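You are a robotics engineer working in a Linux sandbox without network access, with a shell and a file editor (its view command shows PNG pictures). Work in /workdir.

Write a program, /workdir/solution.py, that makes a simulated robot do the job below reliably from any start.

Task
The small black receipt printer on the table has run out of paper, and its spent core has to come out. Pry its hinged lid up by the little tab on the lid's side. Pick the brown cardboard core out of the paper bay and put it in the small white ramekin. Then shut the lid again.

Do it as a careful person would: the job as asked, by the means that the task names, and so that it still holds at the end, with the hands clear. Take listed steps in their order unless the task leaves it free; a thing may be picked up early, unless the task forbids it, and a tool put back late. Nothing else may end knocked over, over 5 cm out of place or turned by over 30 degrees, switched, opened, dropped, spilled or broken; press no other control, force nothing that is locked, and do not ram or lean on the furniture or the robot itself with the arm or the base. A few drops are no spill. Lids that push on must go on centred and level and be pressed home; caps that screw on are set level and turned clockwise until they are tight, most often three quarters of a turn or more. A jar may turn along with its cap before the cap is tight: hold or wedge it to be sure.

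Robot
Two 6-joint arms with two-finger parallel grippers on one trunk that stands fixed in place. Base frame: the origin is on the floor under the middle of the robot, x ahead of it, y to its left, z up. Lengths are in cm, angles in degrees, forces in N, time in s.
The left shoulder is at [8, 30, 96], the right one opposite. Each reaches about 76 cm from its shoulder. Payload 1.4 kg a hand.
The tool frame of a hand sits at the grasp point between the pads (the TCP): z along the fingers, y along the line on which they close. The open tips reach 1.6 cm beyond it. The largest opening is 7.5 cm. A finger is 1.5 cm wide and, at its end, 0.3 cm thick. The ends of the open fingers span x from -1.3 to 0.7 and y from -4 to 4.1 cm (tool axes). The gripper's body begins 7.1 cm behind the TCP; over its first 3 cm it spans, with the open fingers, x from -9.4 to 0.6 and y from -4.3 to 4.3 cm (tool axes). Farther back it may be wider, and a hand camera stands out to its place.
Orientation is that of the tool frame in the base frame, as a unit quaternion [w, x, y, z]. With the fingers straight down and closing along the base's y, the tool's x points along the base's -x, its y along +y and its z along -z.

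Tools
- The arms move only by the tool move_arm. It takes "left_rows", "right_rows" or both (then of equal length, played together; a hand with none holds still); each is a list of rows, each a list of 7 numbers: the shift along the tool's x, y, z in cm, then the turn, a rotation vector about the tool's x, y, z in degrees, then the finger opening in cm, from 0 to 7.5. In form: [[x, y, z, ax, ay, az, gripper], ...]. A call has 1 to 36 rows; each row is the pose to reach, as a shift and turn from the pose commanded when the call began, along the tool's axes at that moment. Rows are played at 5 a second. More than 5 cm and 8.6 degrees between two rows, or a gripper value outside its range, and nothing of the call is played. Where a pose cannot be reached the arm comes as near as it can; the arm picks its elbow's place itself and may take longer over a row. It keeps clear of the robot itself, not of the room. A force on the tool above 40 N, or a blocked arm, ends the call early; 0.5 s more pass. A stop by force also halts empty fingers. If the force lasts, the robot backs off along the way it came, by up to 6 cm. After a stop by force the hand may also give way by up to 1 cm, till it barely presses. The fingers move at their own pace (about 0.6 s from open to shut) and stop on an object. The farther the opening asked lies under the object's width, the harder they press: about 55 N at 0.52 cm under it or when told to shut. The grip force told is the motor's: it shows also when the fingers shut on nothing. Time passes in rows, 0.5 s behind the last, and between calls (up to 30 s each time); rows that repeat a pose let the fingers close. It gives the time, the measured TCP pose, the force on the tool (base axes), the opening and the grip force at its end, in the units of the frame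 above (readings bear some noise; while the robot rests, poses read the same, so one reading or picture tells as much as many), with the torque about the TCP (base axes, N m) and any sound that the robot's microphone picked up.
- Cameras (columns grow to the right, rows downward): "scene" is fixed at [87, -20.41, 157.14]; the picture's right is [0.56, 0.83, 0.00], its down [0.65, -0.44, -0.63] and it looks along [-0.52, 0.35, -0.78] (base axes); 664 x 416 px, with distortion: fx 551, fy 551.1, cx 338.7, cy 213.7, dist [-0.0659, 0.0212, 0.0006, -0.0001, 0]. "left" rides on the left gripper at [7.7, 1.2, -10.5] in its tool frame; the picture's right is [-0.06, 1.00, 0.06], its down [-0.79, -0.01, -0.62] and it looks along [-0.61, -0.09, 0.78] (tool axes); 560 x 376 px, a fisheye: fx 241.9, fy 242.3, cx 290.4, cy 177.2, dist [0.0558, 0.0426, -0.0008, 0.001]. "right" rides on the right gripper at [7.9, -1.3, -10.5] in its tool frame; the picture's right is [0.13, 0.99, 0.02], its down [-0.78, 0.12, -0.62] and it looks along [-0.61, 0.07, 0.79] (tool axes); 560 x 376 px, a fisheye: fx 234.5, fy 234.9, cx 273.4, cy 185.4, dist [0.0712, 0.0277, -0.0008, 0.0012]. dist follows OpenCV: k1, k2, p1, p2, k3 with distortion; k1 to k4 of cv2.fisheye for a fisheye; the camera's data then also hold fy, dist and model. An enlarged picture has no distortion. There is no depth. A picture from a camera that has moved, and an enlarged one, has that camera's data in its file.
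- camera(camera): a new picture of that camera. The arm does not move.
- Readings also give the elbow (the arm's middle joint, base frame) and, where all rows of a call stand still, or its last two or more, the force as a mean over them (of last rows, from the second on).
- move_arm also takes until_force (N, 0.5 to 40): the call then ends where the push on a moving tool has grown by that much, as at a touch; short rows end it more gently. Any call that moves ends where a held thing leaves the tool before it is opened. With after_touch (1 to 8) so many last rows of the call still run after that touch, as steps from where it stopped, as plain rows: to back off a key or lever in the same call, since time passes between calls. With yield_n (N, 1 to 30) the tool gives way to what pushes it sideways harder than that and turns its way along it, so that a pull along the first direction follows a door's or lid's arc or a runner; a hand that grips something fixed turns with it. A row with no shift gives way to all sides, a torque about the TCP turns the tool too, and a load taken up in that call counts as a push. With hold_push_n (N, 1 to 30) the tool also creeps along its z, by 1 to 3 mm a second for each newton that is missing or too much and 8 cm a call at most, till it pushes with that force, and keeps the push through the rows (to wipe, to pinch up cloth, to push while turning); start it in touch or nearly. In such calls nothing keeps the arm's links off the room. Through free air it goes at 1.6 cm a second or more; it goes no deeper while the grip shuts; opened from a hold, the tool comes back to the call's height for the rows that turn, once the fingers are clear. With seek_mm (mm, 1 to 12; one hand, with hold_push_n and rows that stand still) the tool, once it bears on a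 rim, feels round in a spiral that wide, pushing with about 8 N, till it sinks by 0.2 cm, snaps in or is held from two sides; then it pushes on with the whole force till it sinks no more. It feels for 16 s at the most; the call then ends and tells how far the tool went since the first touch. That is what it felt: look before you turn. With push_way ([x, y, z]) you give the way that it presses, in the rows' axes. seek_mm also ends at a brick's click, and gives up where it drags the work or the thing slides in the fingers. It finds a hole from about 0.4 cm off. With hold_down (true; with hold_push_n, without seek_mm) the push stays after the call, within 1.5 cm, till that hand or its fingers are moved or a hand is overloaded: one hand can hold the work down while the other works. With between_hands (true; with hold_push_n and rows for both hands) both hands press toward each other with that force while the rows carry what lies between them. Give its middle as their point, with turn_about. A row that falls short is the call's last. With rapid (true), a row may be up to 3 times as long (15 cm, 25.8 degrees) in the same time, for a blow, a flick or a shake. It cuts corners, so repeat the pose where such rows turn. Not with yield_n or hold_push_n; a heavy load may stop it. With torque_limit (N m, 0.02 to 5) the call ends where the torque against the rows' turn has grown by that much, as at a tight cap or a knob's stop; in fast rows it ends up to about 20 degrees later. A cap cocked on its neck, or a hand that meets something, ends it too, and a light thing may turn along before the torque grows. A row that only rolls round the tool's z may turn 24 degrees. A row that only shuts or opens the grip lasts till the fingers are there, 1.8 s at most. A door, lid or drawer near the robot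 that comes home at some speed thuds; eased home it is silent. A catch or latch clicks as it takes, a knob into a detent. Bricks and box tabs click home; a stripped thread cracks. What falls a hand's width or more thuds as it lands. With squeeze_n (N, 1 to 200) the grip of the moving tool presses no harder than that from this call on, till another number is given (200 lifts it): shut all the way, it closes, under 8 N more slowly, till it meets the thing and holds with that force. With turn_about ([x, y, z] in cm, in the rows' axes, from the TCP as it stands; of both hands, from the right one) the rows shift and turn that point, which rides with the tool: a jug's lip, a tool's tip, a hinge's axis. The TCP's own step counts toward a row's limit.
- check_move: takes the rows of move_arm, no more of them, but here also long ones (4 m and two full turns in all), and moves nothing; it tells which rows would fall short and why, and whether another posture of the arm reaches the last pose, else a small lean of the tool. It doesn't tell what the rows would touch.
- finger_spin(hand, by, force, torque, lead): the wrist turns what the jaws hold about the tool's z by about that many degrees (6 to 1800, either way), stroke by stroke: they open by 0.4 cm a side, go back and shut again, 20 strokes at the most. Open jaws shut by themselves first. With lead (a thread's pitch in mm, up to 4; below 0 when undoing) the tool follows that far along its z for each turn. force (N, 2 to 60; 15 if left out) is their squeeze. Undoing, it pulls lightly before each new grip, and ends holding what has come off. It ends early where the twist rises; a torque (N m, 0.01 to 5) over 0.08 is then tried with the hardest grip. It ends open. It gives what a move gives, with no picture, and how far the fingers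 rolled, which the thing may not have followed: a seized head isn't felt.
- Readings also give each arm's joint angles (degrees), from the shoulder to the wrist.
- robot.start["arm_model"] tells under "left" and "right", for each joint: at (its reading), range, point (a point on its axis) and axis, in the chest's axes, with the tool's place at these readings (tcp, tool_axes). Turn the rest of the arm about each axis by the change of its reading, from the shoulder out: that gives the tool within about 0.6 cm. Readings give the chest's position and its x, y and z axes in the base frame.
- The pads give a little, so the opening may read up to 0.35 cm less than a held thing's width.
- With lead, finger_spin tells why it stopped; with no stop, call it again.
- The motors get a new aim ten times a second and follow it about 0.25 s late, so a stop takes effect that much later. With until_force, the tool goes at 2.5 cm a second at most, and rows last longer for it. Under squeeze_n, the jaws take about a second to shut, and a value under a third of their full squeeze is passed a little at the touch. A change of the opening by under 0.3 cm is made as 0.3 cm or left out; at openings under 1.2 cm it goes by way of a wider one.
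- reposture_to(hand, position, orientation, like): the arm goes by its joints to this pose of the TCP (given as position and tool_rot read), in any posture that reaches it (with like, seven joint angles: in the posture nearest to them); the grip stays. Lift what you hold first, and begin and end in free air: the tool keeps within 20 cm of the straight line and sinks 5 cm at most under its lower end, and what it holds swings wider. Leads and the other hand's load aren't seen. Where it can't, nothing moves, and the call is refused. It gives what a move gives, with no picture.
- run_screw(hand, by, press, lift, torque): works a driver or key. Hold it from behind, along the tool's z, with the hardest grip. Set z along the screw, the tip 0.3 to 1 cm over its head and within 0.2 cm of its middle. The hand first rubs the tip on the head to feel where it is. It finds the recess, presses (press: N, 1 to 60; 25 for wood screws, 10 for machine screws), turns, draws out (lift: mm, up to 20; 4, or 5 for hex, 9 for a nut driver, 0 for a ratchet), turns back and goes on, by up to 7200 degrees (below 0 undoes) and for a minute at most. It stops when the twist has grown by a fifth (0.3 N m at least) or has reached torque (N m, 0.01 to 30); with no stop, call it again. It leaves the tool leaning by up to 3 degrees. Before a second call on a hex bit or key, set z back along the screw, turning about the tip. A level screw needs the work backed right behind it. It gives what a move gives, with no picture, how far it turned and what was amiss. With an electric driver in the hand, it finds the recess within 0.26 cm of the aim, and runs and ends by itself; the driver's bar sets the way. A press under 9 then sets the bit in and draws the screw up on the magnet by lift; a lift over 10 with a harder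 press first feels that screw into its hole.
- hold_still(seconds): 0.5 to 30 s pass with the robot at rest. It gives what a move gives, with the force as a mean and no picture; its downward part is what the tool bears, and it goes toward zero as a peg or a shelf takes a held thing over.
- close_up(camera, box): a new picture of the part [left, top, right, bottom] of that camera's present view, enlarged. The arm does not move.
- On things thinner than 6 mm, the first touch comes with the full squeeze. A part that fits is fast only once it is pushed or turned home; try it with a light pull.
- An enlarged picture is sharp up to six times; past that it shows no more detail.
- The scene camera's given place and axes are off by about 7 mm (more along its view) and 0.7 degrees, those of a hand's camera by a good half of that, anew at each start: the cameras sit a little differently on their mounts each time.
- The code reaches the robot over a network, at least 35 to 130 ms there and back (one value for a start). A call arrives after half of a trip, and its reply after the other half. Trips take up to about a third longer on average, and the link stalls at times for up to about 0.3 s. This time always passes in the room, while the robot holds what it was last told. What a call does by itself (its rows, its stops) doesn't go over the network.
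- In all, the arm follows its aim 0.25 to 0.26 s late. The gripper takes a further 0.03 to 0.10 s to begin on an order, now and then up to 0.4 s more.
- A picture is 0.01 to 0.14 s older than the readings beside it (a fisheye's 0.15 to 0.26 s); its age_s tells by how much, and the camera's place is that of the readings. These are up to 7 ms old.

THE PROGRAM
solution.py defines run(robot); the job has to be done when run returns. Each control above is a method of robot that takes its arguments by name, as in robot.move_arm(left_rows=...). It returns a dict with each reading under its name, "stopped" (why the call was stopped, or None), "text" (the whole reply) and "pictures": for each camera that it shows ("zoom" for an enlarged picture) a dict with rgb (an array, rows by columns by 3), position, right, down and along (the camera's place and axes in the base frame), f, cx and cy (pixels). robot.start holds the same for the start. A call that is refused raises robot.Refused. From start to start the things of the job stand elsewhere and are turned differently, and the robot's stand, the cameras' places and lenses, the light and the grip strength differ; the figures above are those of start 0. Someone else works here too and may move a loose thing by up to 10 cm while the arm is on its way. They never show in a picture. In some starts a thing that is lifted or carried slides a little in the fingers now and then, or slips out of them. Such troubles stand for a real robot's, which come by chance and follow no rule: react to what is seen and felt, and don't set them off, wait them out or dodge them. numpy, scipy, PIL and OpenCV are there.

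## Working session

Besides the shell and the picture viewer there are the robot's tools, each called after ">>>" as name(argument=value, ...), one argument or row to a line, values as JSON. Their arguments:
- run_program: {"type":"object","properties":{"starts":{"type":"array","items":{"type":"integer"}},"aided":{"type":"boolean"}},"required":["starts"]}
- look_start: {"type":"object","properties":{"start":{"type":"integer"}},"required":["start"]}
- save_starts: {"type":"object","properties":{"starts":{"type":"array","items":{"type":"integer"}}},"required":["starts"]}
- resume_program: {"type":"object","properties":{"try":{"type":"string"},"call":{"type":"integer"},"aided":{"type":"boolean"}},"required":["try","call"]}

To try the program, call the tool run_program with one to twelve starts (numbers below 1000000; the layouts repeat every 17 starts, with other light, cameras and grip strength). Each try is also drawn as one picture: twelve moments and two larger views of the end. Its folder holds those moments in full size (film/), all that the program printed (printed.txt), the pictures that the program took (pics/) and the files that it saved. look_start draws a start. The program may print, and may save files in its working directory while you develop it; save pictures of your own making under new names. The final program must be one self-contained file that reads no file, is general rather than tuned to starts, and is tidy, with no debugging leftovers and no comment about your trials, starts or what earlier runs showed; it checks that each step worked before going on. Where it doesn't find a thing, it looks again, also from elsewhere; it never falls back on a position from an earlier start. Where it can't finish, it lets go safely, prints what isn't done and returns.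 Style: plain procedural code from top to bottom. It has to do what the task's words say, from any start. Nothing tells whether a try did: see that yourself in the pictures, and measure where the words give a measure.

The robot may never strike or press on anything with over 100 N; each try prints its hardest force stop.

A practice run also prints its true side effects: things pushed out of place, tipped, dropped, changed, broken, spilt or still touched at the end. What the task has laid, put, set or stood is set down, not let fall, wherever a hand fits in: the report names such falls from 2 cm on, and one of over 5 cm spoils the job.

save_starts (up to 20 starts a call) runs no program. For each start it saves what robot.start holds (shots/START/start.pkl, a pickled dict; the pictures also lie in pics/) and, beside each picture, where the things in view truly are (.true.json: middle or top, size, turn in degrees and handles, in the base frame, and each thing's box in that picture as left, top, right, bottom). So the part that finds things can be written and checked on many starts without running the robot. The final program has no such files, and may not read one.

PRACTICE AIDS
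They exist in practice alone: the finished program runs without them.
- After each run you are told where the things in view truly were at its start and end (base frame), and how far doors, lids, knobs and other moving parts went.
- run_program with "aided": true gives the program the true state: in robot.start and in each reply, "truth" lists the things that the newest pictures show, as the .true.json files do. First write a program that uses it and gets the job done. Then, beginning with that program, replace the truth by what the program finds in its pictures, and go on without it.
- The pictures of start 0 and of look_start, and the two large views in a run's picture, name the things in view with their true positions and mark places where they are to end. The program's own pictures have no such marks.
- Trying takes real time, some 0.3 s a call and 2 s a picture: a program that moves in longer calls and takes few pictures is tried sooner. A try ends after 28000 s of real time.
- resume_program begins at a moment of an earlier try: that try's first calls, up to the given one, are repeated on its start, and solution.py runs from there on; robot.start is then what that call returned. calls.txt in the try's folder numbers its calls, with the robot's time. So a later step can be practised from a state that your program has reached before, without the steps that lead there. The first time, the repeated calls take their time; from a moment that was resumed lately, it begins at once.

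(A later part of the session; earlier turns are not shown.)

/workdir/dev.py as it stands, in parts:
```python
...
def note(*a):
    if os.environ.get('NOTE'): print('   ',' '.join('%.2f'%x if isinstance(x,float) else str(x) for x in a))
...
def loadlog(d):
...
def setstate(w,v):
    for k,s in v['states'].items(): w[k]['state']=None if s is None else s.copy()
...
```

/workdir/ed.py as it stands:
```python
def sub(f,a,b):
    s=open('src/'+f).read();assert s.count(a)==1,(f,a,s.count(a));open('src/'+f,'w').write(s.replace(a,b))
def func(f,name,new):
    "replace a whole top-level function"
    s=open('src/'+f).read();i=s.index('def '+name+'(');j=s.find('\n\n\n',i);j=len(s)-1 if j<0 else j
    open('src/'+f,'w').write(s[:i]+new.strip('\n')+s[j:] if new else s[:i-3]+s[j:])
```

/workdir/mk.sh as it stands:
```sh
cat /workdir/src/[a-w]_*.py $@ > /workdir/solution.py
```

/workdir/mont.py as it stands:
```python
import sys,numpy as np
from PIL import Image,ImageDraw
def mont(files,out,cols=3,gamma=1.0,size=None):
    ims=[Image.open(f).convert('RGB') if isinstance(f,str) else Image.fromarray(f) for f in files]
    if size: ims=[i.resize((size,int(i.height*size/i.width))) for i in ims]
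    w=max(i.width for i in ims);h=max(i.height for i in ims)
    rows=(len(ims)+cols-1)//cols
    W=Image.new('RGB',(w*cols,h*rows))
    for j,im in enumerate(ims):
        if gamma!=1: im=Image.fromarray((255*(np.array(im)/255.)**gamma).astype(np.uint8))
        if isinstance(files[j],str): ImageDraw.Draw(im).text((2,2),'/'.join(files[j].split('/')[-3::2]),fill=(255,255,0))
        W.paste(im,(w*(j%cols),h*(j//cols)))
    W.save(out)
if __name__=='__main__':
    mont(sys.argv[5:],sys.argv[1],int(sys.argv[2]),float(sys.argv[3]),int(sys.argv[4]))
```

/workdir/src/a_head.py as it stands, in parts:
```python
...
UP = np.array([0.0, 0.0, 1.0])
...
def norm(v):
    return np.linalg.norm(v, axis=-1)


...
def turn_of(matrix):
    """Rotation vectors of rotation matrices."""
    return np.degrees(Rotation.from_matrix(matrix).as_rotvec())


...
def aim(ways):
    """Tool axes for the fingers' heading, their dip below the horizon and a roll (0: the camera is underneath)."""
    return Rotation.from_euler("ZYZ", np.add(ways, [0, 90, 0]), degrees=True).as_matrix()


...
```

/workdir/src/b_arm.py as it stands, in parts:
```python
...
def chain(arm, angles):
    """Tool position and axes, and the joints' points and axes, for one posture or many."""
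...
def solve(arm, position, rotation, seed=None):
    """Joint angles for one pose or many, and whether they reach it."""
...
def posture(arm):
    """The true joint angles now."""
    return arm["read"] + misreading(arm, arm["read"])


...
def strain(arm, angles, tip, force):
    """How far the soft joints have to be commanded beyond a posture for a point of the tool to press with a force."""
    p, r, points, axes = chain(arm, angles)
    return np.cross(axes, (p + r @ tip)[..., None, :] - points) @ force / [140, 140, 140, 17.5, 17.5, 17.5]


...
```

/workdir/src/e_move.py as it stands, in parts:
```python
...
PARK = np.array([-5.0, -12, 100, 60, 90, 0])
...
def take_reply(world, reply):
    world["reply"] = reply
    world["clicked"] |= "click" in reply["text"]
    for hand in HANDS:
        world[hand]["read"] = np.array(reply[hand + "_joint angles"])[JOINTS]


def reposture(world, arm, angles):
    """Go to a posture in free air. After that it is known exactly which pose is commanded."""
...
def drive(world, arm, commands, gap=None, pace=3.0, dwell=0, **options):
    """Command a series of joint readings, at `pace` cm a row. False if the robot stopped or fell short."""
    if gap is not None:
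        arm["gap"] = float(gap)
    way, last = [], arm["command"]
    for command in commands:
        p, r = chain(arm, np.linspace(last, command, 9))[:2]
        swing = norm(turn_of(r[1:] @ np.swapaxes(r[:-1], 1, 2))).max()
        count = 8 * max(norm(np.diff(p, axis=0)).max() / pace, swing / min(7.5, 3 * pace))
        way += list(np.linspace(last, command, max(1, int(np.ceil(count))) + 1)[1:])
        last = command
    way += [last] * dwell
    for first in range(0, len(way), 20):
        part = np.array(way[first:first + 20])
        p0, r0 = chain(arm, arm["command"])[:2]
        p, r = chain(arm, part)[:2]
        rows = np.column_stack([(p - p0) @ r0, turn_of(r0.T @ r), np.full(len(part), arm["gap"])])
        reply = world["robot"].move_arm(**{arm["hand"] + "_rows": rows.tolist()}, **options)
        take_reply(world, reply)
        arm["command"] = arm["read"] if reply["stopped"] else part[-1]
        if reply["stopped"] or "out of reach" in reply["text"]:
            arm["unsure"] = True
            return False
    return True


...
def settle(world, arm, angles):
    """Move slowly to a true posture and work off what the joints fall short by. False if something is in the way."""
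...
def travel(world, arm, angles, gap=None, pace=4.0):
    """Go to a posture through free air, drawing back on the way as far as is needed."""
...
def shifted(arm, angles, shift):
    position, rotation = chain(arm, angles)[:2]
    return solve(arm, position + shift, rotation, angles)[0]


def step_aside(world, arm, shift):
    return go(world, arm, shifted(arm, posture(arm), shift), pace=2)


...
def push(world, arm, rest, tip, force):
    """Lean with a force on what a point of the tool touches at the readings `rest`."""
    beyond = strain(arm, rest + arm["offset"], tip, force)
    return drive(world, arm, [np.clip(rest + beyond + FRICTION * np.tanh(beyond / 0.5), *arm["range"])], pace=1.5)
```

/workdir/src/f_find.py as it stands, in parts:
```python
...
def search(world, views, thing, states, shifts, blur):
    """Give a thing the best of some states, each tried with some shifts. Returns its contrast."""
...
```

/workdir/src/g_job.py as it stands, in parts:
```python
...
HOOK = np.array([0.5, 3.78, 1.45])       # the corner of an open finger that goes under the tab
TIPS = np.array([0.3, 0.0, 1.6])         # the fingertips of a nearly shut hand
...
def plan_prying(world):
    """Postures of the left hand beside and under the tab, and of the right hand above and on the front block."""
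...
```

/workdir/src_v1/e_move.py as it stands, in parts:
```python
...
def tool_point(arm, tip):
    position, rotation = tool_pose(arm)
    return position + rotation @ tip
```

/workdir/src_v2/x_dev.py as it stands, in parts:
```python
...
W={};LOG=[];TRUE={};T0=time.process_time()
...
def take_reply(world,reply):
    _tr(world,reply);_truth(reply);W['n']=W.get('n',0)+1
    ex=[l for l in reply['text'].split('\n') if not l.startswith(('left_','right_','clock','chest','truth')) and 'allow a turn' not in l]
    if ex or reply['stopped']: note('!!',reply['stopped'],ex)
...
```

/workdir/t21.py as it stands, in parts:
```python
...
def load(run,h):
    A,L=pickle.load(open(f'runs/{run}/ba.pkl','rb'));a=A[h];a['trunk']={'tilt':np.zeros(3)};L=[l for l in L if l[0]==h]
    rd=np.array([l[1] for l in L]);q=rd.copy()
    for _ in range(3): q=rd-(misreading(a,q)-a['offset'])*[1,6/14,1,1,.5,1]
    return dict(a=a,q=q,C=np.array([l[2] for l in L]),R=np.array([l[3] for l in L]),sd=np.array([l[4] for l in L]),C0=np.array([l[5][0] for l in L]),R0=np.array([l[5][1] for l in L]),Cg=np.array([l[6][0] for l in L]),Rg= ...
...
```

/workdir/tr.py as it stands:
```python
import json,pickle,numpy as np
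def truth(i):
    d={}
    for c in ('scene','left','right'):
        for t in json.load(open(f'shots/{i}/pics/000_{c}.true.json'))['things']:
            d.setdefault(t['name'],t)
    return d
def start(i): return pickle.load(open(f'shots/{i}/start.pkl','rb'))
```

```bash
cd /workdir; export OMP_NUM_THREADS=1 OPENBLAS_NUM_THREADS=1; cat > t30.py <<'E'
from dev import *
import re
for d in sorted(glob.glob('runs/01[56]*')):
    d=d[5:];w,V=loadlog(d);N=open(f'runs/{d}/notes.txt').read()
    m=re.search(r' v(\d+) cpu *\d+ pried (\d+) (\d+) (\S+)',N);v=V[int(m[1])-1];setstate(w,v)
    for a in w['arms']: a['read']=PARK.copy();a['gap']=7.5
    pr,ho=plan_prying(w);f,h=int(m[2]),int(m[3])
    bl=re.findall(r'!! stopped in row \d+ \((\w+) hand\): the arm was blocked',N)
    if f==30: f=16;h=27
    for arm,q,tip,F in((w['left'],pr[1],HOOK,f*UP),(w['right'],ho[1],TIPS,-h*UP)):
        s=strain(arm,q,tip,F);p0,r0=chain(arm,q)[:2];p,r=chain(arm,q+s)[:2]
        print(d,arm['hand'][0],F[2],'q',q.round(),'s',s.round(1),'dp',round(norm(p-p0),1),'dr',round(norm(turn_of(r@r0.T)),1),m[4],bl)
E
python3 t30.py; for s in 108 112; do grep -v "^$" runs/016_start$s/notes.txt | sed 's/ | P.*L/ L/; s/ R\[.*//' | sed "s/'stops so far[^']*'//" | grep -v '!! None \[\]' | grep -v ' pry ' | cut -c1-200 | head -50; done
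```

```text
015_start0 l 14.0 q [ 28.  36. 115. -35. 106.  98.] s [ -0.   -5.5  -3.9 -17.8   0.    3.6] dp 16.3 dr 28.4 16.21 []
015_start0 r -20.0 q [18. 54. 55. 42. 70. 13.] s [-0.   7.7  4.7  8.8  7.3 -2.2] dp 12.9 dr 22.0 16.21 []
015_start11 l 16.0 q [ 25.  40. 106. -30.  99.  95.] s [ -0.1  -6.6  -4.7 -20.2  -0.7   4.1] dp 19.4 dr 32.4 22.92 []
015_start11 r -20.0 q [18. 52. 60. 40. 54. -1.] s [ 0.   7.5  4.6  7.9 10.5 -2.7] dp 12.6 dr 21.4 22.92 []
015_start5 l 16.0 q [ 11.  49. 101. -40.  52.  78.] s [ -0.   -6.2  -3.9 -15.2  -4.3   4.3] dp 13.4 dr 23.1 10.99 []
015_start5 r -20.0 q [30. 35. 94.  7. 87. 43.] s [ 0.1  7.6  5.5 17.8  3.2 -2.7] dp 17.2 dr 31.1 10.99 []
015_start9 l 12.0 q [ 23.  55.  91. -37.  55.  80.] s [ -0.1  -5.   -3.1 -12.   -2.9   3.2] dp 11.3 dr 18.6 9.04 []
015_start9 r -20.0 q [ 20.  28. 109.  -0.  86.  42.] s [ 0.   7.   5.3 17.7  3.3 -2.7] dp 16.2 dr 30.1 9.04 []
016_start103 l 16.0 q [ 23.  54.  94. -39.  56.  80.] s [ -0.1  -6.5  -4.1 -16.2  -3.7   4.3] dp 14.9 dr 24.8 0.72 ['right', 'right']
016_start103 r -27.0 q [ 22.  20. 119.  -3.  87.  42.] s [ 0.   8.7  7.  23.8  4.5 -3.6] dp 20.4 dr 39.8 0.72 ['right', 'right']
016_start105 l 16.0 q [ 17.  84.  47. -40.  31.  91.] s [ -0.1  -7.   -4.  -11.5   0.1   4.5] dp 12.8 dr 18.9 0.96 ['right', 'right']
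016_start105 r -27.0 q [ 28.  30. 104.   3. 100.  57.] s [ 0.1  9.8  7.4 25.   0.3 -3.6] dp 22.5 dr 43.0 0.96 ['right', 'right']
016_start106 l 16.0 q [ 23.  58.  86. -35.  60.  82.] s [ -0.1  -6.9  -4.4 -17.1  -3.3   4.3] dp 16.6 dr 26.6 14.25 []
016_start106 r -20.0 q [ 18.  31. 103.   2.  86.  41.] s [ 0.   7.2  5.3 17.6  3.4 -2.7] dp 16.6 dr 30.4 14.25 []
016_start108 l 10.0 q [ 24.  56.  87. -35.  61.  82.] s [ -0.1  -4.3  -2.8 -10.8  -2.    2.7] dp 10.5 dr 16.8 7.45 []
016_start108 r -20.0 q [ 19.  25. 110.   1.  86.  41.] s [ 0.1  6.8  5.3 17.6  3.4 -2.7] dp 16.0 dr 30.0 7.45 []
016_start109 l 16.0 q [ 14.  70.  71. -41.  34.  83.] s [ -0.1  -6.6  -3.8 -12.   -2.3   4.5] dp 12.0 dr 19.0 10.19 []
016_start109 r -20.0 q [ 27.  34.  96.   8.  77. -13.] s [ 0.   7.3  5.3 16.2  2.5  0. ] dp 15.8 dr 28.9 10.19 []
016_start110 l 12.0 q [ 15.  48. 100. -39.  51.  78.] s [ -0.   -4.6  -3.  -11.2  -3.2   3.2] dp 10.0 dr 17.2 8.77 []
016_start110 r -20.0 q [ 29.  30. 101.   4.  87.  42.] s [ 0.   7.3  5.4 17.7  3.3 -2.7] dp 16.7 dr 30.6 8.77 []
016_start112 l 10.0 q [ 13.  57.  91. -43.  44.  80.] s [-0.  -4.  -2.4 -8.7 -2.2  2.8] dp 8.0 dr 13.4 4.83 []
016_start112 r -20.0 q [26. 34. 96.  6. 86. 41.] s [ 0.1  7.5  5.4 17.6  3.5 -2.7] dp 16.9 dr 30.7 4.83 []
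016_start114 l 14.0 q [ 21.  59.  84. -39.  51.  82.] s [ -0.1  -6.   -3.7 -13.9  -2.5   3.9] dp 13.2 dr 21.5 9.12 ['left']
016_start114 r -20.0 q [ 21.  24. 109.   3.  86.  42.] s [ 0.   6.9  5.4 17.6  3.4 -2.7] dp 16.0 dr 30.1 9.12 ['left']
 40.7 c34 v16 cpu 11 printer 0.17 [ 52.36 -12.75  74.97 -93.34  -1.53] L-0.0
 87.1 c62 v30 cpu 24 printer 0.24 [ 57.11 -12.83  74.87 -94.     0.5 ] L-0.0
 87.1 c62 v30 cpu 29 ramekin [0.37] [57.52 -0.24 75.14 -0.01  0.    4.07  4.09] L-0.0
111.8 c66 v32 cpu 30 moved? 0.23 0.16 [0. 0. 0.] L-0.0
130.0 c83 v32 cpu 30 pried 10 20 7.45 1.36 L44.6
156.3 c94 v34 cpu 31 printer 0.42 [ 57.4  -12.92  75.15 -94.75  44.89] L46.0
156.3 c94 v34 cpu 31 ramekin [0.09 0.1 ] [57.52 -0.24 75.14 -0.01  0.    4.07  4.09] L46.0
172.3 c100 v36 cpu 33 printer 0.39 [ 57.36 -12.92  75.15 -94.79  45.1 ] L46.0
172.3 c100 v36 cpu 33 ramekin [0.25 0.31] [57.66 -0.17 75.14 -0.01  0.    4.08  4.09] L46.0
179.7 c102 v37 cpu 34 moved? 0.42 0.35 [0.5 0.  0. ] L46.0
205.7 c113 v39 cpu 35 printer 0.48 [ 57.42 -12.91  75.14 -94.54  92.93] L93.2
205.7 c113 v39 cpu 36 ramekin [0.08 0.08] [57.66 -0.17 75.14 -0.01  0.    4.08  4.09] L93.2
221.8 c119 v41 cpu 38 printer 0.47 [ 57.4  -12.9   75.14 -94.79  90.63] L93.2
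221.8 c119 v41 cpu 38 ramekin [0.24 0.3 ] [57.78 -0.16 75.15 -0.01  0.    4.1   4.1 ] L93.2
241.8 c125 v43 cpu 39 printer 0.44 [ 57.49 -13.14  75.14 -94.65  91.41] L93.2
241.8 c125 v43 cpu 40 ramekin [0.26 0.32] [57.8  -0.37 75.15 -0.01  0.    4.11  4.13] L93.2
241.8 c125 v43 cpu 40 core [0.49 0.05] [ 60.53 -13.31  76.16  -0.05  -0.04   8.47   1.08] L93.2
241.8 c125 v43 cpu 41 take right 35 2.80 [ 12.45  56.84  61.5   34.07  68.55 -33.41] [2.58 2.56 2.33] L93.2
249.4 c129 v44 cpu 41 offset 0.54 [-0.38  0.18 -0.17] L93.2
259.9 c136 v44 cpu 41 grip 2.08 6.30 L93.2
270.3 c144 v46 cpu 41 moved? 0.29 0.04 [-0.5  0.   0. ] L93.9
273.4 c146 v46 cpu 41 set [-0.07 -0.02  0.12] L93.9
274.2 c147 v46 cpu 41 rest [-0.41 -0.22 -0.23] L93.9
300.2 c156 v48 cpu 42 printer 0.31 [ 57.42 -13.11  75.14 -95.04  94.61] L93.9
300.2 c156 v48 cpu 42 ramekin [0.48 0.54] [57.79 -0.42 75.15 -0.01  0.    4.11  4.11] L93.9
300.2 c156 v48 cpu 42 core [0.   0.41] [58.   -0.55 75.65  0.   -0.1   8.32  1.09] L93.9
300.2 c156 v48 cpu 42 shut right [11.35 52.02 51.5  22.89 89.75 -0.05] [ 16.91  27.29 111.5  -12.26  94.23   3.26] [3.87 2.77 2.38 2.2  2.07 1.98 1.89 1.8 ] L93.9
305.5 c158 v49 cpu 42 moved? 0.27 0.26 [-0.5  1.   0. ] L93.9
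314.0 c161 v49 cpu 42 down 4 [-0.71 -2.39 12.1 ] L1.8
315.8 c162 v49 cpu 42 !! None ['heard: click'] L-0.0
315.8 c162 v49 cpu 42 down 12.00 [-0.98 -2.42 11.46] L-0.0
336.1 c171 v51 cpu 43 printer 0.46 [ 57.21 -12.98  75.14 -94.69   0.21] L-0.0
336.1 c171 v51 cpu 43 ramekin [0.09 0.08] [57.79 -0.42 75.15 -0.01  0.    4.11  4.11] L-0.0
351.7 c177 v53 cpu 44 printer 0.43 [ 57.23 -12.87  75.14 -94.76   0.33] L-0.0
351.7 c177 v53 cpu 45 ramekin [0.19 0.25] [57.64 -0.17 75.15 -0.01  0.    4.1   4.1 ] L-0.0
351.7 c177 v53 cpu 45 end [ 0.06  0.09  0.04 -1.54  0.09  5.49] [ 0.08  0.31  0.21 -1.13 -0.11 -4.  ] L-0.0
 40.0 c34 v16 cpu 11 printer 0.39 [ 57.45  -5.24  74.48 -95.28   0.58] L-0.0
 40.0 c34 v16 cpu 15 ramekin [0.26] [64.16 11.65 74.71 -0.   -0.    4.14  3.85] L-0.0
 62.2 c38 v18 cpu 16 moved? 0.26 0.15 [0. 0. 0.] L-0.0
 91.7 c54 v20 cpu 17 printer 0.47 [ 57.45  -5.3   74.72 -95.01  -0.28] L-0.0
 91.7 c54 v20 cpu 17 ramekin [0.08 0.14] [64.16 11.65 74.71 -0.   -0.    4.14  3.85] L-0.0
106.0 c60 v22 cpu 18 printer 0.47 [ 57.47  -5.3   74.71 -95.36  -0.35] L-0.0
106.0 c60 v22 cpu 19 ramekin [0.16 0.22] [64.17 11.61 74.71 -0.   -0.    4.14  3.84] L-0.0
115.8 c64 v24 cpu 19 moved? 0.24 0.16 [0.5 0.  0. ] L-0.0
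132.2 c79 v24 cpu 19 pried 10 20 4.83 1.41 L29.9
157.7 c90 v26 cpu 20 printer 0.43 [ 57.5   -5.26  74.71 -95.12  33.31] L33.9
157.7 c90 v26 cpu 21 ramekin [0.05 0.2 ] [64.17 11.61 74.71 -0.   -0.    4.14  3.84] L33.9
172.3 c96 v28 cpu 22 printer 0.40 [ 57.52  -5.3   74.71 -95.3   33.31] L33.9
172.3 c96 v28 cpu 23 ramekin [0.2  0.26] [64.23 11.6  74.71 -0.   -0.    4.14  3.84] L33.9
179.4 c98 v29 cpu 24 moved? 0.45 0.49 [-1.5 -1.   0. ] L33.9
204.3 c109 v31 cpu 25 printer 0.47 [ 57.55  -5.29  74.71 -95.09  94.24] L95.0
204.3 c109 v31 cpu 25 ramekin [0.16 0.22] [64.33 11.62 74.71 -0.   -0.    4.14  3.84] L95.0
222.4 c115 v33 cpu 26 printer 0.47 [ 57.67  -5.2   74.7  -95.52  92.01] L95.0
222.4 c115 v33 cpu 27 ramekin [0.24 0.3 ] [64.47 11.78 74.71 -0.   -0.    4.14  3.85] L95.0
222.4 c115 v33 cpu 27 core [0.59 0.01] [60.77 -5.57 75.72 -0.09  0.05  7.65  1.06] L95.0
222.4 c115 v33 cpu 31 take left 45 1.80 [ 36.59  71.27  38.7   29.08 109.91  21.95] [2.44 3.16 3.14] L95.0
236.3 c122 v34 cpu 31 offset 0.42 [-0.23  0.16 -0.43] L95.0
246.6 c129 v34 cpu 31 grip 2.09 5.60 L95.0
258.1 c138 v36 cpu 31 moved? 0.17 0.07 [-0.5  0.   0. ] L95.0
261.2 c140 v36 cpu 31 set [-0.   -0.02  0.04] L95.0
262.0 c141 v36 cpu 31 rest [-0.1   0.01 -0.09] L95.0
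285.1 c150 v38 cpu 32 printer 0.10 [ 57.65  -5.18  74.7  -94.98  92.89] L95.0
285.1 c150 v38 cpu 32 ramekin [0.43 0.49] [64.3  11.58 74.72 -0.   -0.    4.17  3.84] L95.0
285.1 c150 v38 cpu 32 core [0.01 0.35] [63.93 11.84 75.24 -0.07  0.03  7.92  1.08] L95.0
285.1 c150 v38 cpu 33 shut right [17.32 52.74 58.09  5.09 89.06 -0.1 ] [ 24.67  33.39 111.63 -28.97  95.67   3.12] [9.13 7.81 6.11 5.08 4.43 4.01 3.75 3.61] L95.0
290.8 c152 v39 cpu 34 moved? 0.51 0.49 [-0.5  0.5  0. ] L95.0
299.4 c155 v39 cpu 34 down 4 [-0.89 -2.47 12.18] L1.7
301.2 c156 v39 cpu 34 !! None ['heard: click'] L-0.0
301.2 c156 v39 cpu 34 down 12.00 [-1.26 -2.68 11.56] L-0.0
320.8 c165 v41 cpu 34 printer 0.46 [ 57.44  -5.32  74.7  -95.07  -0.46] L-0.0
320.8 c165 v41 cpu 35 ramekin [0.09 0.07] [64.3  11.58 74.72 -0.   -0.    4.17  3.84] L-0.0
334.9 c171 v43 cpu 35 printer 0.46 [ 57.48  -5.31  74.7  -95.35  -0.44] L-0.0
334.9 c171 v43 cpu 36 ramekin [0.06 0.17] [64.3  11.58 74.72 -0.   -0.    4.17  3.84] L-0.0
348.4 c177 v45 cpu 37 printer 0.43 [ 57.47  -5.34  74.7  -95.42  -0.49] L-0.0
348.4 c177 v45 cpu 38 ramekin [0.16 0.22] [64.05 11.49 74.72 -0.   -0.    4.16  3.85] L-0.0
348.4 c177 v45 cpu 38 end [-0.19  0.1   0.08 -1.45  0.2  -2.27] [-0.21 -0.19 -0.34 -3.06 -0.11 -3.24] L-0.0
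```

```bash
cd /workdir; for s in 016_start103 016_start105 016_start106 016_start109 015_start11 015_start5; do echo $s; grep ' pry ' runs/$s/notes.txt | sed 's/ R\[.*//' | cut -c20-200 | sed -n 4,12p; done; cat tr.py; python3 - <<'E'
import json,glob
f=sorted(glob.glob('/workdir/shots/1/pics/*scene*.true.json'))[0]
for t in json.load(open(f)): print(t)
E
```

```text
016_start103
5 pry 8 [-6.23 -0.17 10.93] | P[54.1, -12.0, 80.2] -93.0 L0.1
5 pry 10 [-6.2  -0.19 10.98] | P[54.1, -12.0, 80.2] -93.0 L0.1
5 pry 12 [-6.18 -0.13 11.08] | P[54.1, -12.0, 80.2] -93.0 L0.1
5 pry 14 [-6.14 -0.11 11.25] | P[54.1, -12.0, 80.2] -93.0 L0.1
5 pry 16 [-6.12 -0.13 11.22] | P[54.1, -12.0, 80.2] -93.0 L0.2
5 pry 18 [-6.39 -0.13 10.64] | P[54.1, -12.0, 80.2] -93.0 L0.0
5 pry 20 [-6.24 -0.14 10.7 ] | P[54.1, -12.0, 80.2] -93.0 L0.0
5 pry 22 [-6.26 -0.05 10.81] | P[54.1, -12.0, 80.2] -93.0 L0.1
5 pry 24 [-6.16 -0.09 10.87] | P[54.1, -12.0, 80.2] -93.0 L0.1
016_start105
6 pry 8 [-6.32 -0.2  11.22] | P[56.6, -11.9, 80.0] -132.0 L0.1
6 pry 10 [-6.36 -0.15 11.3 ] | P[56.6, -11.9, 80.0] -132.0 L0.1
6 pry 12 [-6.36 -0.12 11.39] | P[56.6, -11.9, 80.0] -132.0 L0.1
6 pry 14 [-6.37 -0.1  11.46] | P[56.6, -11.9, 80.0] -132.0 L0.2
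6 pry 16 [-6.35 -0.1  11.72] | P[56.6, -11.9, 80.0] -132.0 L0.2
6 pry 18 [-6.38 -0.13 11.04] | P[56.6, -11.9, 80.0] -132.0 L0.0
6 pry 20 [-6.34 -0.07 11.06] | P[56.6, -11.9, 80.0] -132.0 L0.1
6 pry 22 [-6.42 -0.08 11.1 ] | P[56.6, -11.9, 80.0] -132.0 L0.1
6 pry 24 [-6.38 -0.03 11.23] | P[56.6, -11.9, 80.0] -132.0 L0.1
016_start106
5 pry 8 [-6.25 -0.28 11.15] | P[60.3, -12.5, 80.0] -88.0 L0.1
5 pry 10 [-6.24 -0.27 11.2 ] | P[60.3, -12.5, 80.0] -88.0 L0.1
5 pry 12 [-6.21 -0.21 11.37] | P[60.3, -12.5, 80.0] -88.0 L0.1
5 pry 14 [-6.19 -0.18 11.51] | P[60.3, -12.5, 80.0] -88.0 L0.2
5 pry 16 [-5.    2.24 24.22] | P[60.5, -12.7, 80.0] -89.0 L53.6
016_start109
5 pry 8 [-6.33 -0.48 11.09] | P[56.4, -6.5, 80.3] -130.0 L0.1
5 pry 10 [-6.32 -0.49 11.07] | P[56.4, -6.5, 80.3] -130.0 L0.1
5 pry 12 [-6.33 -0.46 11.2 ] | P[56.4, -6.5, 80.3] -130.0 L0.1
5 pry 14 [-6.33 -0.44 11.31] | P[56.4, -6.5, 80.3] -130.0 L0.1
5 pry 16 [-6.53  0.6  20.12] | P[56.4, -6.6, 80.3] -130.0 L40.6
015_start11
015_start5
import json,pickle,numpy as np
def truth(i):
    d={}
    for c in ('scene','left','right'):
        for t in json.load(open(f'shots/{i}/pics/000_{c}.true.json'))['things']:
            d.setdefault(t['name'],t)
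    return d
def start(i): return pickle.load(open(f'shots/{i}/start.pkl','rb'))
time_s
things
```

```bash
cd /workdir; export OMP_NUM_THREADS=1 OPENBLAS_NUM_THREADS=1
python3 - <<'E'
from ed import *
sub('x_dev.py',"'clock','chest','truth'))","'clock','chest','truth','stops so far','stopped in'))")
sub('e_move.py','''        arm["command"] = arm["read"] if reply["stopped"] else part[-1]
        if reply["stopped"] or "out of reach" in reply["text"]:
            arm["unsure"] = True
            return False
''','''        if reply["stopped"]:
            for halted in world["arms"]:
                halted["command"], halted["unsure"] = halted["read"], True
            return False
        arm["command"] = part[-1]
        if "out of reach" in reply["text"]:
            arm["unsure"] = True
            return False
''')
E
cat > emb.py <<'E'
# python3 emb.py run viewindex > src/xw.py : embed a logged world
from dev import *
import base64,zlib
w,L=pickle.load(open(f'runs/{sys.argv[1]}/log.pkl','rb'))
for k,s in L[int(sys.argv[2])][2].items(): w[k]['state']=s
w.pop('reply')
print('import base64,zlib\nWORLD=pickle.loads(zlib.decompress(base64.b64decode(%r)))'%base64.b64encode(zlib.compress(pickle.dumps(w))))
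print('''def resumed(robot):
    w=W['w']=WORLD;w['robot']=robot;w['reply']=robot.start;w['clicked']=False;take_reply(w,robot.start)
    for a in w['arms']: a['command']=a['read'];a['gap']=round(robot.start[a['hand']+'_finger_gap'],1);a['unsure']=True;a['load']=[]
    return w
''')
E
python3 emb.py 016_start103 17 > src/xw.py
cat > src/x8.py <<'E'

def show(world,arm,tag,c):
    r=world['reply'];h=arm['hand'];p0,r0=chain(arm,arm['read'])[:2];p,R=chain(arm,c)[:2]
    note(tag,'F',r[h+'_force'],'lag',(c-arm['read']).round(1),'dp %.1f dr %.1f'%(norm(p-p0),norm(turn_of(R@r0.T))),tool_point(arm,TIPS))
def _run(robot):
    world=resumed(robot);left,right=world['arms']
    rest=right['read']
    for f in [4,12,18,*range(20,42,1)]:
        ok=push(world,right,rest,TIPS,-f*UP);show(world,right,f,rest+strain(right,rest+right['offset'],TIPS,-f*UP))
        if not ok: break
    drive(world,right,[rest]);step_aside(world,right,5*UP);step_aside(world,right,[-8,-12,0])
    z=world['printer']['state'][2]
    for dip,roll in((90,0),(80,0),(55,0),(45,-90)):
        R=aim([0,dip,roll]);q,ok=solve(right,np.array([45,-32,z])-R@TIPS,R);note('posture',dip,roll,q,ok)
        if not ok: continue
        travel(world,right,shifted(right,q,5*UP));settle(world,right,q);push(world,right,right['read'],TIPS,-2*UP);rest=right['read']
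        for f in [4,12,*range(16,42,2)]:
            ok=push(world,right,rest,TIPS,-f*UP);show(world,right,f,rest+strain(right,rest+right['offset'],TIPS,-f*UP))
            if not ok: break
        drive(world,right,[rest]);step_aside(world,right,6*UP)
E
sh mk.sh src/x_dev.py src/xw.py src/x8.py; python3 -c "import solution"
```

```text
(no output)
```

>>> resume_program(
  try="016_start103",
  call=47,
  aided=true,
)

```text
start 103: the program ran to its end; ended at 165 s after 89 calls; force stops 0; side effects: none; picture: runs/017_start103/film.png
truly, at the start (base frame, cm): receipt printer lid middle [57.3, -12.1, 85.3], turned to -0.0 degrees (shut 0.0, open 95.0); spent roll core middle [57.1, -12.1, 79.0], turned 177.0 degrees; ramekin middle [63.1, 1.8, 76.5], turned 20.0 degrees; napkin middle [37.2, 22.6, 74.3], its own corners [[43.6, 32.2, 74.3], [32.8, 32.9, 74.3], [31.2, 13.3, 74.3], [42.0, 12.5, 74.3]], 100% lying open; receipt printer feed button middle [44.9, -11.5, 81.3], slid to -0.0 (shut 0.0, open 0.2); receipt printer middle [54.1, -12.0, 80.2], turned -93.0 degrees; receipt printer cord middle [62.2, -21.4, 76.0]; receipt printer plug middle [64.3, -27.4, 76.5], turned 175.0 degrees; fork middle [66.4, -26.6, 74.6], turned -3.0 degrees; napkin middle [67.6, -26.3, 74.3], its own corners [[61.2, -35.8, 74.3], [72.0, -36.6, 74.3], [73.6, -16.9, 74.3], [62.8, -16.1, 74.3]], 100% lying open
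truly, at the end (base frame, cm): receipt printer lid middle [57.3, -12.1, 85.3], turned to -0.0 degrees (shut 0.0, open 95.0); spent roll core middle [57.1, -12.1, 79.0], turned 177.0 degrees; ramekin middle [63.1, 1.8, 76.5], turned 20.0 degrees; receipt printer middle [54.1, -12.0, 80.2], turned -93.0 degrees; receipt printer feed button middle [44.9, -11.5, 81.3], slid to -0.0 (shut 0.0, open 0.2); receipt printer plug middle [64.3, -27.4, 76.5], turned 175.0 degrees; receipt printer cord middle [62.2, -21.4, 76.0]; fork middle [66.4, -26.6, 74.6], turned -3.0 degrees; napkin middle [67.6, -26.3, 74.3], its own corners [[61.2, -35.8, 74.3], [72.0, -36.6, 74.3], [73.6, -16.9, 74.3], [62.8, -16.1, 74.3]], 100% lying open; table lantern middle [79.8, -8.3, 81.0], turned 177.0 degrees; napkin middle [37.2, 22.6, 74.3], its own corners [[43.6, 32.2, 74.3], [32.8, 32.9, 74.3], [31.2, 13.3, 74.3], [42.0, 12.5, 74.3]], 100% lying open; leather chair middle [55.5, -53.5, 50.0], turned -3.0 degrees; napkin middle [88.9, 16.4, 74.3], its own corners [[95.3, 26.0, 74.3], [84.5, 26.7, 74.3], [82.9, 7.1, 74.3], [93.7, 6.3, 74.3]], 100% lying open; fork middle [90.7, 16.7, 74.6], turned 179.0 degrees
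truly, parts that move: receipt printer lid turns from 0 (shut) to 95 (open) degrees: -0 at the start, -0 to -0 on the way, -0 at the end; receipt printer feed button slides from 0 (shut) to 2 (open) mm: -0 at the start, -0 to -0 on the way, -0 at the end
```

```bash
cd /workdir; sed 's/ | P.*//; s/ v0 cpu *[0-9]*//' runs/017_start103/notes.txt | sed -E 's/ +/ /g' | cut -c1-170
```

```text
 71.7 c2 4 F [-1.3, 0.3, 10.4] lag [ 0.1 1.2 0.9 3.9 0.5 -0.3] dp 3.2 dr 6.0 [48.6 -8.4 86.4]
 73.3 c3 12 F [0.7, 0.5, 18.1] lag [ 0.1 3.6 2.3 11.6 1.5 -1.3] dp 9.1 dr 17.6 [48.29 -8.64 85.84]
 74.7 c4 18 F [-0.5, 0.5, 21.0] lag [ 0.3 5.3 3.5 16.7 2.1 -1.9] dp 13.1 dr 25.7 [47.99 -9.09 85.2 ]
 75.6 c5 20 F [1.5, 1.6, 25.1] lag [ 0.4 6.3 3.7 18.5 2.4 -1.9] dp 14.5 dr 28.6 [47.81 -9.27 85.14]
 76.9 c6 !! stopped in row 1 (right hand): the arm was blocked (hand on something outside); the commanded pose is now the measured one []
 76.9 c6 21 F [-3.5, -2.6, 2.5] lag [ 0.4 7.5 3.3 23.8 3.2 -2.6] dp 17.2 dr 34.9 [48.92 -8.54 86.75]
 81.4 c9 posture 90 0 [-2.28 50.02 86.03 44.71 90.2 -2.32] True
 87.9 c14 4 F [3.7, -0.2, 7.0] lag [ 0.1 1.1 0.5 -0.8 -0. 0. ] dp 1.0 dr 0.8 [ 45.03 -32.12 74.05]
 88.9 c15 12 F [4.5, 0.7, 14.8] lag [ 0.1 3.1 1.2 -2.5 -0. 0. ] dp 2.7 dr 1.8 [ 44.88 -32.09 73.88]
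 89.7 c16 16 F [2.7, -0.3, 19.3] lag [-0. 4.1 1.7 -3.3 -0.1 0. ] dp 3.6 dr 2.5 [ 44.97 -32.02 73.87]
 90.5 c17 18 F [-1.8, -1.3, 18.3] lag [-0. 4.7 1.9 -3.8 -0.1 0. ] dp 4.1 dr 2.8 [ 44.97 -32.02 73.87]
 91.3 c18 20 F [4.3, 0.3, 21.0] lag [-0. 5.2 2.1 -4.1 -0.1 0. ] dp 4.5 dr 3.1 [ 44.95 -32.02 73.83]
 92.1 c19 22 F [0.1, 0.1, 21.0] lag [ 0.1 5.7 2.3 -4.6 -0.2 0. ] dp 5.0 dr 3.4 [ 44.94 -32.09 73.83]
 92.9 c20 24 F [2.8, -0.7, 25.2] lag [ 0.1 6.2 2.5 -5. -0.2 0. ] dp 5.4 dr 3.6 [ 44.88 -32.09 73.73]
 93.7 c21 26 F [3.7, 0.3, 26.3] lag [ 0.1 6.6 2.7 -5.6 -0.2 0. ] dp 5.8 dr 3.7 [ 44.8 -32.08 73.67]
 94.5 c22 28 F [-0.4, 0.0, 28.2] lag [-0. 7.1 3.1 -6.1 -0.3 0. ] dp 6.3 dr 4.1 [ 44.87 -32.05 73.7 ]
 95.2 c23 30 F [-0.1, 0.6, 29.2] lag [-0. 7.4 3.3 -6.7 -0.2 0. ] dp 6.6 dr 4.1 [ 44.75 -31.98 73.58]
 96.0 c24 32 F [3.1, -0.5, 30.9] lag [ 0.1 8. 3.4 -7. -0.2 0.1] dp 7.0 dr 4.3 [ 44.66 -32.05 73.52]
 96.8 c25 34 F [1.6, -1.2, 32.0] lag [-0. 8. 3.6 -7.5 -0.3 0. ] dp 7.1 dr 4.1 [ 44.47 -32. 73.2 ]
 97.6 c26 36 F [4.9, -0.2, 33.6] lag [-0. 8.6 3.6 -7.8 -0.2 0. ] dp 7.6 dr 4.5 [ 44.46 -31.97 73.19]
 98.5 c27 38 F [-0.5, 0.0, 34.8] lag [ 0.1 9.2 3.8 -8.2 -0.2 0. ] dp 8.0 dr 4.8 [ 44.43 -32.03 73.16]
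 99.2 c28 40 F [3.1, -0.4, 36.7] lag [ 0.1 9.7 3.9 -8.5 -0.3 0.1] dp 8.5 dr 5.2 [ 44.45 -32.04 73.11]
102.0 c30 posture 80 0 [ -2.46 41.31 101.4 28.07 89.76 -2.5 ] True
108.6 c36 4 F [-3.5, 0.2, 5.9] lag [-0. 1. 0.5 -0. -0.1 0.1] dp 1.0 dr 1.4 [ 44.55 -32.05 74.05]
109.6 c37 12 F [3.0, 0.2, 12.5] lag [ 0.1 3.1 1.6 0.1 -0. 0.1] dp 3.3 dr 4.7 [ 44.59 -32.09 74.05]
110.4 c38 16 F [-0.5, 1.0, 16.6] lag [ 0.1 4. 2.2 0.2 -0. 0.1] dp 4.4 dr 6.4 [ 44.6 -32.09 73.98]
111.2 c39 18 F [-0.6, 0.6, 17.6] lag [-0. 4.4 2.5 0.1 -0. 0.1] dp 4.9 dr 7.0 [ 44.52 -32.02 73.92]
112.0 c40 20 F [3.0, -0.3, 20.7] lag [-0. 5.1 2.5 0.3 -0.1 0.1] dp 5.4 dr 7.9 [ 44.5 -32.02 73.92]
112.8 c41 22 F [1.1, -0.9, 21.7] lag [-0. 5.5 2.8 0.3 -0.1 0.1] dp 5.9 dr 8.6 [ 44.47 -32.02 73.85]
113.6 c42 24 F [1.2, 0.1, 24.4] lag [-0.1 6.1 2.8 0.6 -0.2 -0. ] dp 6.4 dr 9.5 [ 44.42 -31.97 73.82]
114.4 c43 26 F [0.1, 0.4, 25.7] lag [-0.1 6.6 2.9 0.6 -0.1 -0. ] dp 6.9 dr 10.1 [ 44.28 -31.93 73.75]
115.2 c44 28 F [0.7, -0.1, 27.3] lag [ 0.1 7.1 3.1 0.6 -0.1 0.1] dp 7.3 dr 10.7 [ 44.16 -32.07 73.65]
116.0 c45 30 F [-0.2, -0.2, 27.6] lag [ 0.1 7.2 3.8 0.2 -0.1 0.1] dp 7.7 dr 11.1 [ 44.12 -32.06 73.54]
116.7 c46 32 F [-0.8, -0.8, 29.9] lag [-0. 7.4 3.8 0.4 -0.1 0.1] dp 8.0 dr 11.6 [ 43.95 -31.99 73.29]
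117.5 c47 34 F [3.7, 0.2, 31.7] lag [ 0.1 7.9 4.1 0.5 -0.1 0.1] dp 8.6 dr 12.5 [ 43.99 -32.06 73.28]
118.3 c48 36 F [2.1, 0.2, 32.9] lag [ 0.1 8.4 4.4 0.4 -0.1 0.1] dp 9.0 dr 13.1 [ 43.91 -32.05 73.22]
119.1 c49 38 F [4.4, -0.5, 35.3] lag [-0. 8.9 4.6 0.4 -0.1 0.1] dp 9.5 dr 13.9 [ 43.89 -31.99 73.19]
119.9 c50 40 F [0.2, 0.6, 36.3] lag [ 0.1 9.4 5. 0.4 -0.1 0.1] dp 10.2 dr 14.8 [ 43.96 -32.06 73.22]
122.9 c52 posture 55 0 [ -3.1 28.65 133.17 -16.01 88.37 -2.69] True
130.1 c58 4 F [0.4, 1.1, 4.3] lag [-0. 1.1 0.7 2.5 0.1 0. ] dp 2.4 dr 4.3 [ 44.95 -31.91 74.29]
131.5 c59 12 F [-1.8, 1.3, 15.3] lag [-0. 3. 1.7 7.9 0.2 0. ] dp 6.7 dr 12.7 [ 44.69 -31.9 74.05]
132.4 c60 16 F [0.2, 0.0, 16.8] lag [-0. 4. 2.4 10.4 0.3 0. ] dp 8.8 dr 16.8 [ 44.57 -31.89 73.99]
133.2 c61 18 F [0.3, 0.4, 17.6] lag [-0. 4.5 2.5 11.7 0.3 0. ] dp 9.7 dr 18.7 [ 44.37 -31.88 73.85]
134.0 c62 20 F [1.6, -0.8, 20.1] lag [-0.2 5. 2.7 12.8 0.2 -0.1] dp 10.6 dr 20.5 [ 44.18 -31.76 73.75]
134.8 c63 22 F [0.9, 0.7, 21.1] lag [-0. 5.5 3. 14.1 0.4 0. ] dp 11.7 dr 22.7 [ 44.18 -31.87 73.75]
135.6 c64 24 F [1.1, 0.5, 21.0] lag [-0. 6. 3.5 15.2 0.4 0. ] dp 12.8 dr 24.7 [ 44.13 -31.87 73.69]
136.4 c65 26 F [3.5, 0.9, 22.5] lag [ 0.1 6.1 4.1 16. 0.4 0. ] dp 13.7 dr 26.2 [ 44.01 -31.93 73.48]
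137.2 c66 28 F [0.9, -0.1, 22.5] lag [-0.1 6.3 4.9 16.5 0.5 -0.1] dp 14.6 dr 27.8 [ 43.92 -31.78 73.33]
138.0 c67 30 F [5.3, 1.3, 24.4] lag [ 0.1 6.9 5.2 17.8 0.5 0. ] dp 15.6 dr 29.8 [ 43.84 -31.92 73.29]
139.0 c68 32 F [2.1, 1.1, 26.6] lag [ 0.1 7.3 5.3 19.4 0.6 0. ] dp 16.6 dr 32.0 [ 43.77 -31.88 73.2 ]
139.8 c69 !! None ["right hand out of reach, approached as far as the arm can: row 1 (row 1: the arm would meet the robot's body; short by 0.4 cm and 1.0 degrees)"]
139.8 c69 34 F [5.1, 1.3, 27.8] lag [ 0.1 7.8 5.7 20.8 0.7 0. ] dp 17.7 dr 34.3 [ 43.81 -31.88 73.22]
143.2 c71 posture 45 -90 [ 6.54 36.16 150.28 -50.48 94.64 -85.45] True
154.7 c80 4 F [0.4, 0.2, 5.2] lag [ 0.1 1.1 0.6 4. -0.8 0.8] dp 2.9 dr 5.7 [ 45.57 -31.87 74.84]
156.3 c81 12 F [0.6, 1.0, 13.4] lag [ 0.1 2.9 1.4 12.2 -2.4 2.2] dp 8.2 dr 16.6 [ 45.03 -31.84 74.37]
157.5 c82 16 F [-0.7, 0.5, 15.9] lag [-0. 3.9 2.1 15.9 -3.3 3. ] dp 11.1 dr 22.2 [ 44.95 -31.75 74.21]
158.5 c83 18 F [1.4, -0.6, 18.2] lag [-0. 4.4 2.5 17.9 -3.7 3.3] dp 12.5 dr 25.1 [ 44.91 -31.75 74.18]
159.3 c84 20 F [3.1, 0.9, 18.5] lag [-0. 4.7 2.7 20.3 -4.2 3.7] dp 13.9 dr 28.1 [ 44.86 -31.76 74.11]
160.0 c85 22 F [3.2, 0.6, 18.2] lag [-0. 5.2 3. 22.2 -4.6 4. ] dp 15.2 dr 30.8 [ 44.76 -31.74 73.97]
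160.8 c86 24 F [2.1, 0.2, 18.8] lag [-0. 5.4 3.4 24. -5. 4.5] dp 16.4 dr 33.3 [ 44.63 -31.72 73.73]
161.6 c87 26 F [2.2, -0.2, 21.0] lag [ 0.1 6.1 3.7 25.4 -5.1 4.9] dp 17.7 dr 35.7 [ 44.5 -31.71 73.62]
162.9 c88 !! stopped in row 1 (right hand): the arm was blocked (hand on something outside); the commanded pose is now the measured one []
162.9 c88 28 F [-2.1, 0.0, 1.5] lag [ 0.1 6.3 3.8 32.3 -6.8 6.4] dp 20.7 dr 43.1 [ 45.69 -31.96 74.93]
165.1 c90 end [-0.02 -0.13 0.1 -2.91 0.01 -1.27] [-0.05 -0.02 0.3 0.04 -0.89 0.57]
```

```bash
cd /workdir; export OMP_NUM_THREADS=1 OPENBLAS_NUM_THREADS=1
cat > src/x8.py <<'E'

def show(world,arm,tag,c):
    r=world['reply'];h=arm['hand'];p0,r0=chain(arm,arm['read'])[:2];p,R=chain(arm,c)[:2]
    note(tag,'F',r[h+'_force'],'T',r[h+'_torque'],'lag',(c-arm['read']).round(1),'dp %.1f dr %.1f'%(norm(p-p0),norm(turn_of(R@r0.T))),tool_point(arm,TIPS))
def _run(robot):
    world=resumed(robot);left,right=world['arms']
    right['command']=right['read']+strain(right,posture(right),TIPS,-4*UP)
    step_aside(world,right,5*UP);step_aside(world,right,[-8,-12,0])
    z=world['printer']['state'][2]
    def place(x,dip,roll,head=0):
        R=aim([head,dip,roll]);q,ok=solve(right,np.array([x,-32,z])-R@TIPS,R);note('posture',dip,roll,q,ok)
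        reposture(world,right,shifted(right,q,6*UP));settle(world,right,q);push(world,right,right['read'],TIPS,-2*UP);return right['read']
    def cmd(f): return rest+strain(right,rest+right['offset'],TIPS,-f*UP)
    def up():
        R=chain(right,right['command'])[1];robot.move_arm(right_rows=[[*(k*3*UP@R),0,0,0,1.5] for k in (1,2,3)])
    # where is the limit: long lever
    rest=place(56,35,-90)
    for f in [4,12,*range(14,42,1)]:
        ok=push(world,right,rest,TIPS,-f*UP);show(world,right,f,cmd(f))
        if not ok: break
    drive(world,right,[rest]);up()
    # hold_push with feed-forward rows
    rest=place(56,35,-90)
    for f in (16,22,28):
        way=(-UP@chain(right,right['command'])[1]).tolist()
        ok=drive(world,right,[cmd(f)],pace=2.5,dwell=4,hold_push_n=f,push_way=way,hold_down=True);show(world,right,'hp %d'%f,cmd(f));note(world['reply']['text'].split('truth')[0][-500:])
        take_reply(world,robot.hold_still(seconds=1));show(world,right,'after',cmd(f))
        if not ok: break
    drive(world,right,[right['command']]);show(world,right,'still',cmd(f))
E
sh mk.sh src/x_dev.py src/xw.py src/x8.py; python3 -c "import solution"
```

```text
(no output)
```

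>>> resume_program(
  try="016_start103",
  call=47,
  aided=false,
)

```text
start 103: the program ran to its end; ended at 114 s after 37 calls; force stops 0; side effects: table is still touched; picture: runs/018_start103/film.png
truly, at the start (base frame, cm): receipt printer lid middle [57.3, -12.1, 85.3], turned to -0.0 degrees (shut 0.0, open 95.0); spent roll core middle [57.1, -12.1, 79.0], turned 177.0 degrees; ramekin middle [63.1, 1.8, 76.5], turned 20.0 degrees; napkin middle [37.2, 22.6, 74.3], its own corners [[43.6, 32.2, 74.3], [32.8, 32.9, 74.3], [31.2, 13.3, 74.3], [42.0, 12.5, 74.3]], 100% lying open; receipt printer feed button middle [44.9, -11.5, 81.3], slid to -0.0 (shut 0.0, open 0.2); receipt printer middle [54.1, -12.0, 80.2], turned -93.0 degrees; receipt printer cord middle [62.2, -21.4, 76.0]; receipt printer plug middle [64.3, -27.4, 76.5], turned 175.0 degrees; fork middle [66.4, -26.6, 74.6], turned -3.0 degrees; napkin middle [67.6, -26.3, 74.3], its own corners [[61.2, -35.8, 74.3], [72.0, -36.6, 74.3], [73.6, -16.9, 74.3], [62.8, -16.1, 74.3]], 100% lying open
truly, at the end (base frame, cm): receipt printer lid middle [57.3, -12.1, 85.3], turned to -0.0 degrees (shut 0.0, open 95.0); ramekin middle [63.1, 1.8, 76.5], turned 20.0 degrees; receipt printer plug middle [64.3, -27.4, 76.5], turned 175.0 degrees; receipt printer middle [54.1, -12.0, 80.2], turned -93.0 degrees; receipt printer cord middle [62.2, -21.4, 76.0]; fork middle [66.4, -26.6, 74.6], turned -3.0 degrees; napkin middle [67.6, -26.3, 74.3], its own corners [[61.2, -35.8, 74.3], [72.0, -36.6, 74.3], [73.6, -16.9, 74.3], [62.8, -16.1, 74.3]], 100% lying open; receipt printer feed button middle [44.9, -11.5, 81.3], slid to -0.0 (shut 0.0, open 0.2); table lantern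 middle [79.8, -8.3, 81.0], turned 177.0 degrees; napkin middle [37.2, 22.6, 74.3], its own corners [[43.6, 32.2, 74.3], [32.8, 32.9, 74.3], [31.2, 13.3, 74.3], [42.0, 12.5, 74.3]], 100% lying open; leather chair middle [55.5, -53.5, 50.0], turned -3.0 degrees; napkin middle [88.9, 16.4, 74.3], its own corners [[95.3, 26.0, 74.3], [84.5, 26.7, 74.3], [82.9, 7.1, 74.3], [93.7, 6.3, 74.3]], 100% lying open; fork middle [90.7, 16.7, 74.6], turned 179.0 degrees
truly, parts that move: receipt printer lid turns from 0 (shut) to 95 (open) degrees: -0 at the start, -0 to -0 on the way, -0 at the end; receipt printer feed button slides from 0 (shut) to 2 (open) mm: -0 at the start, -0 to -0 on the way, -0 at the end
```

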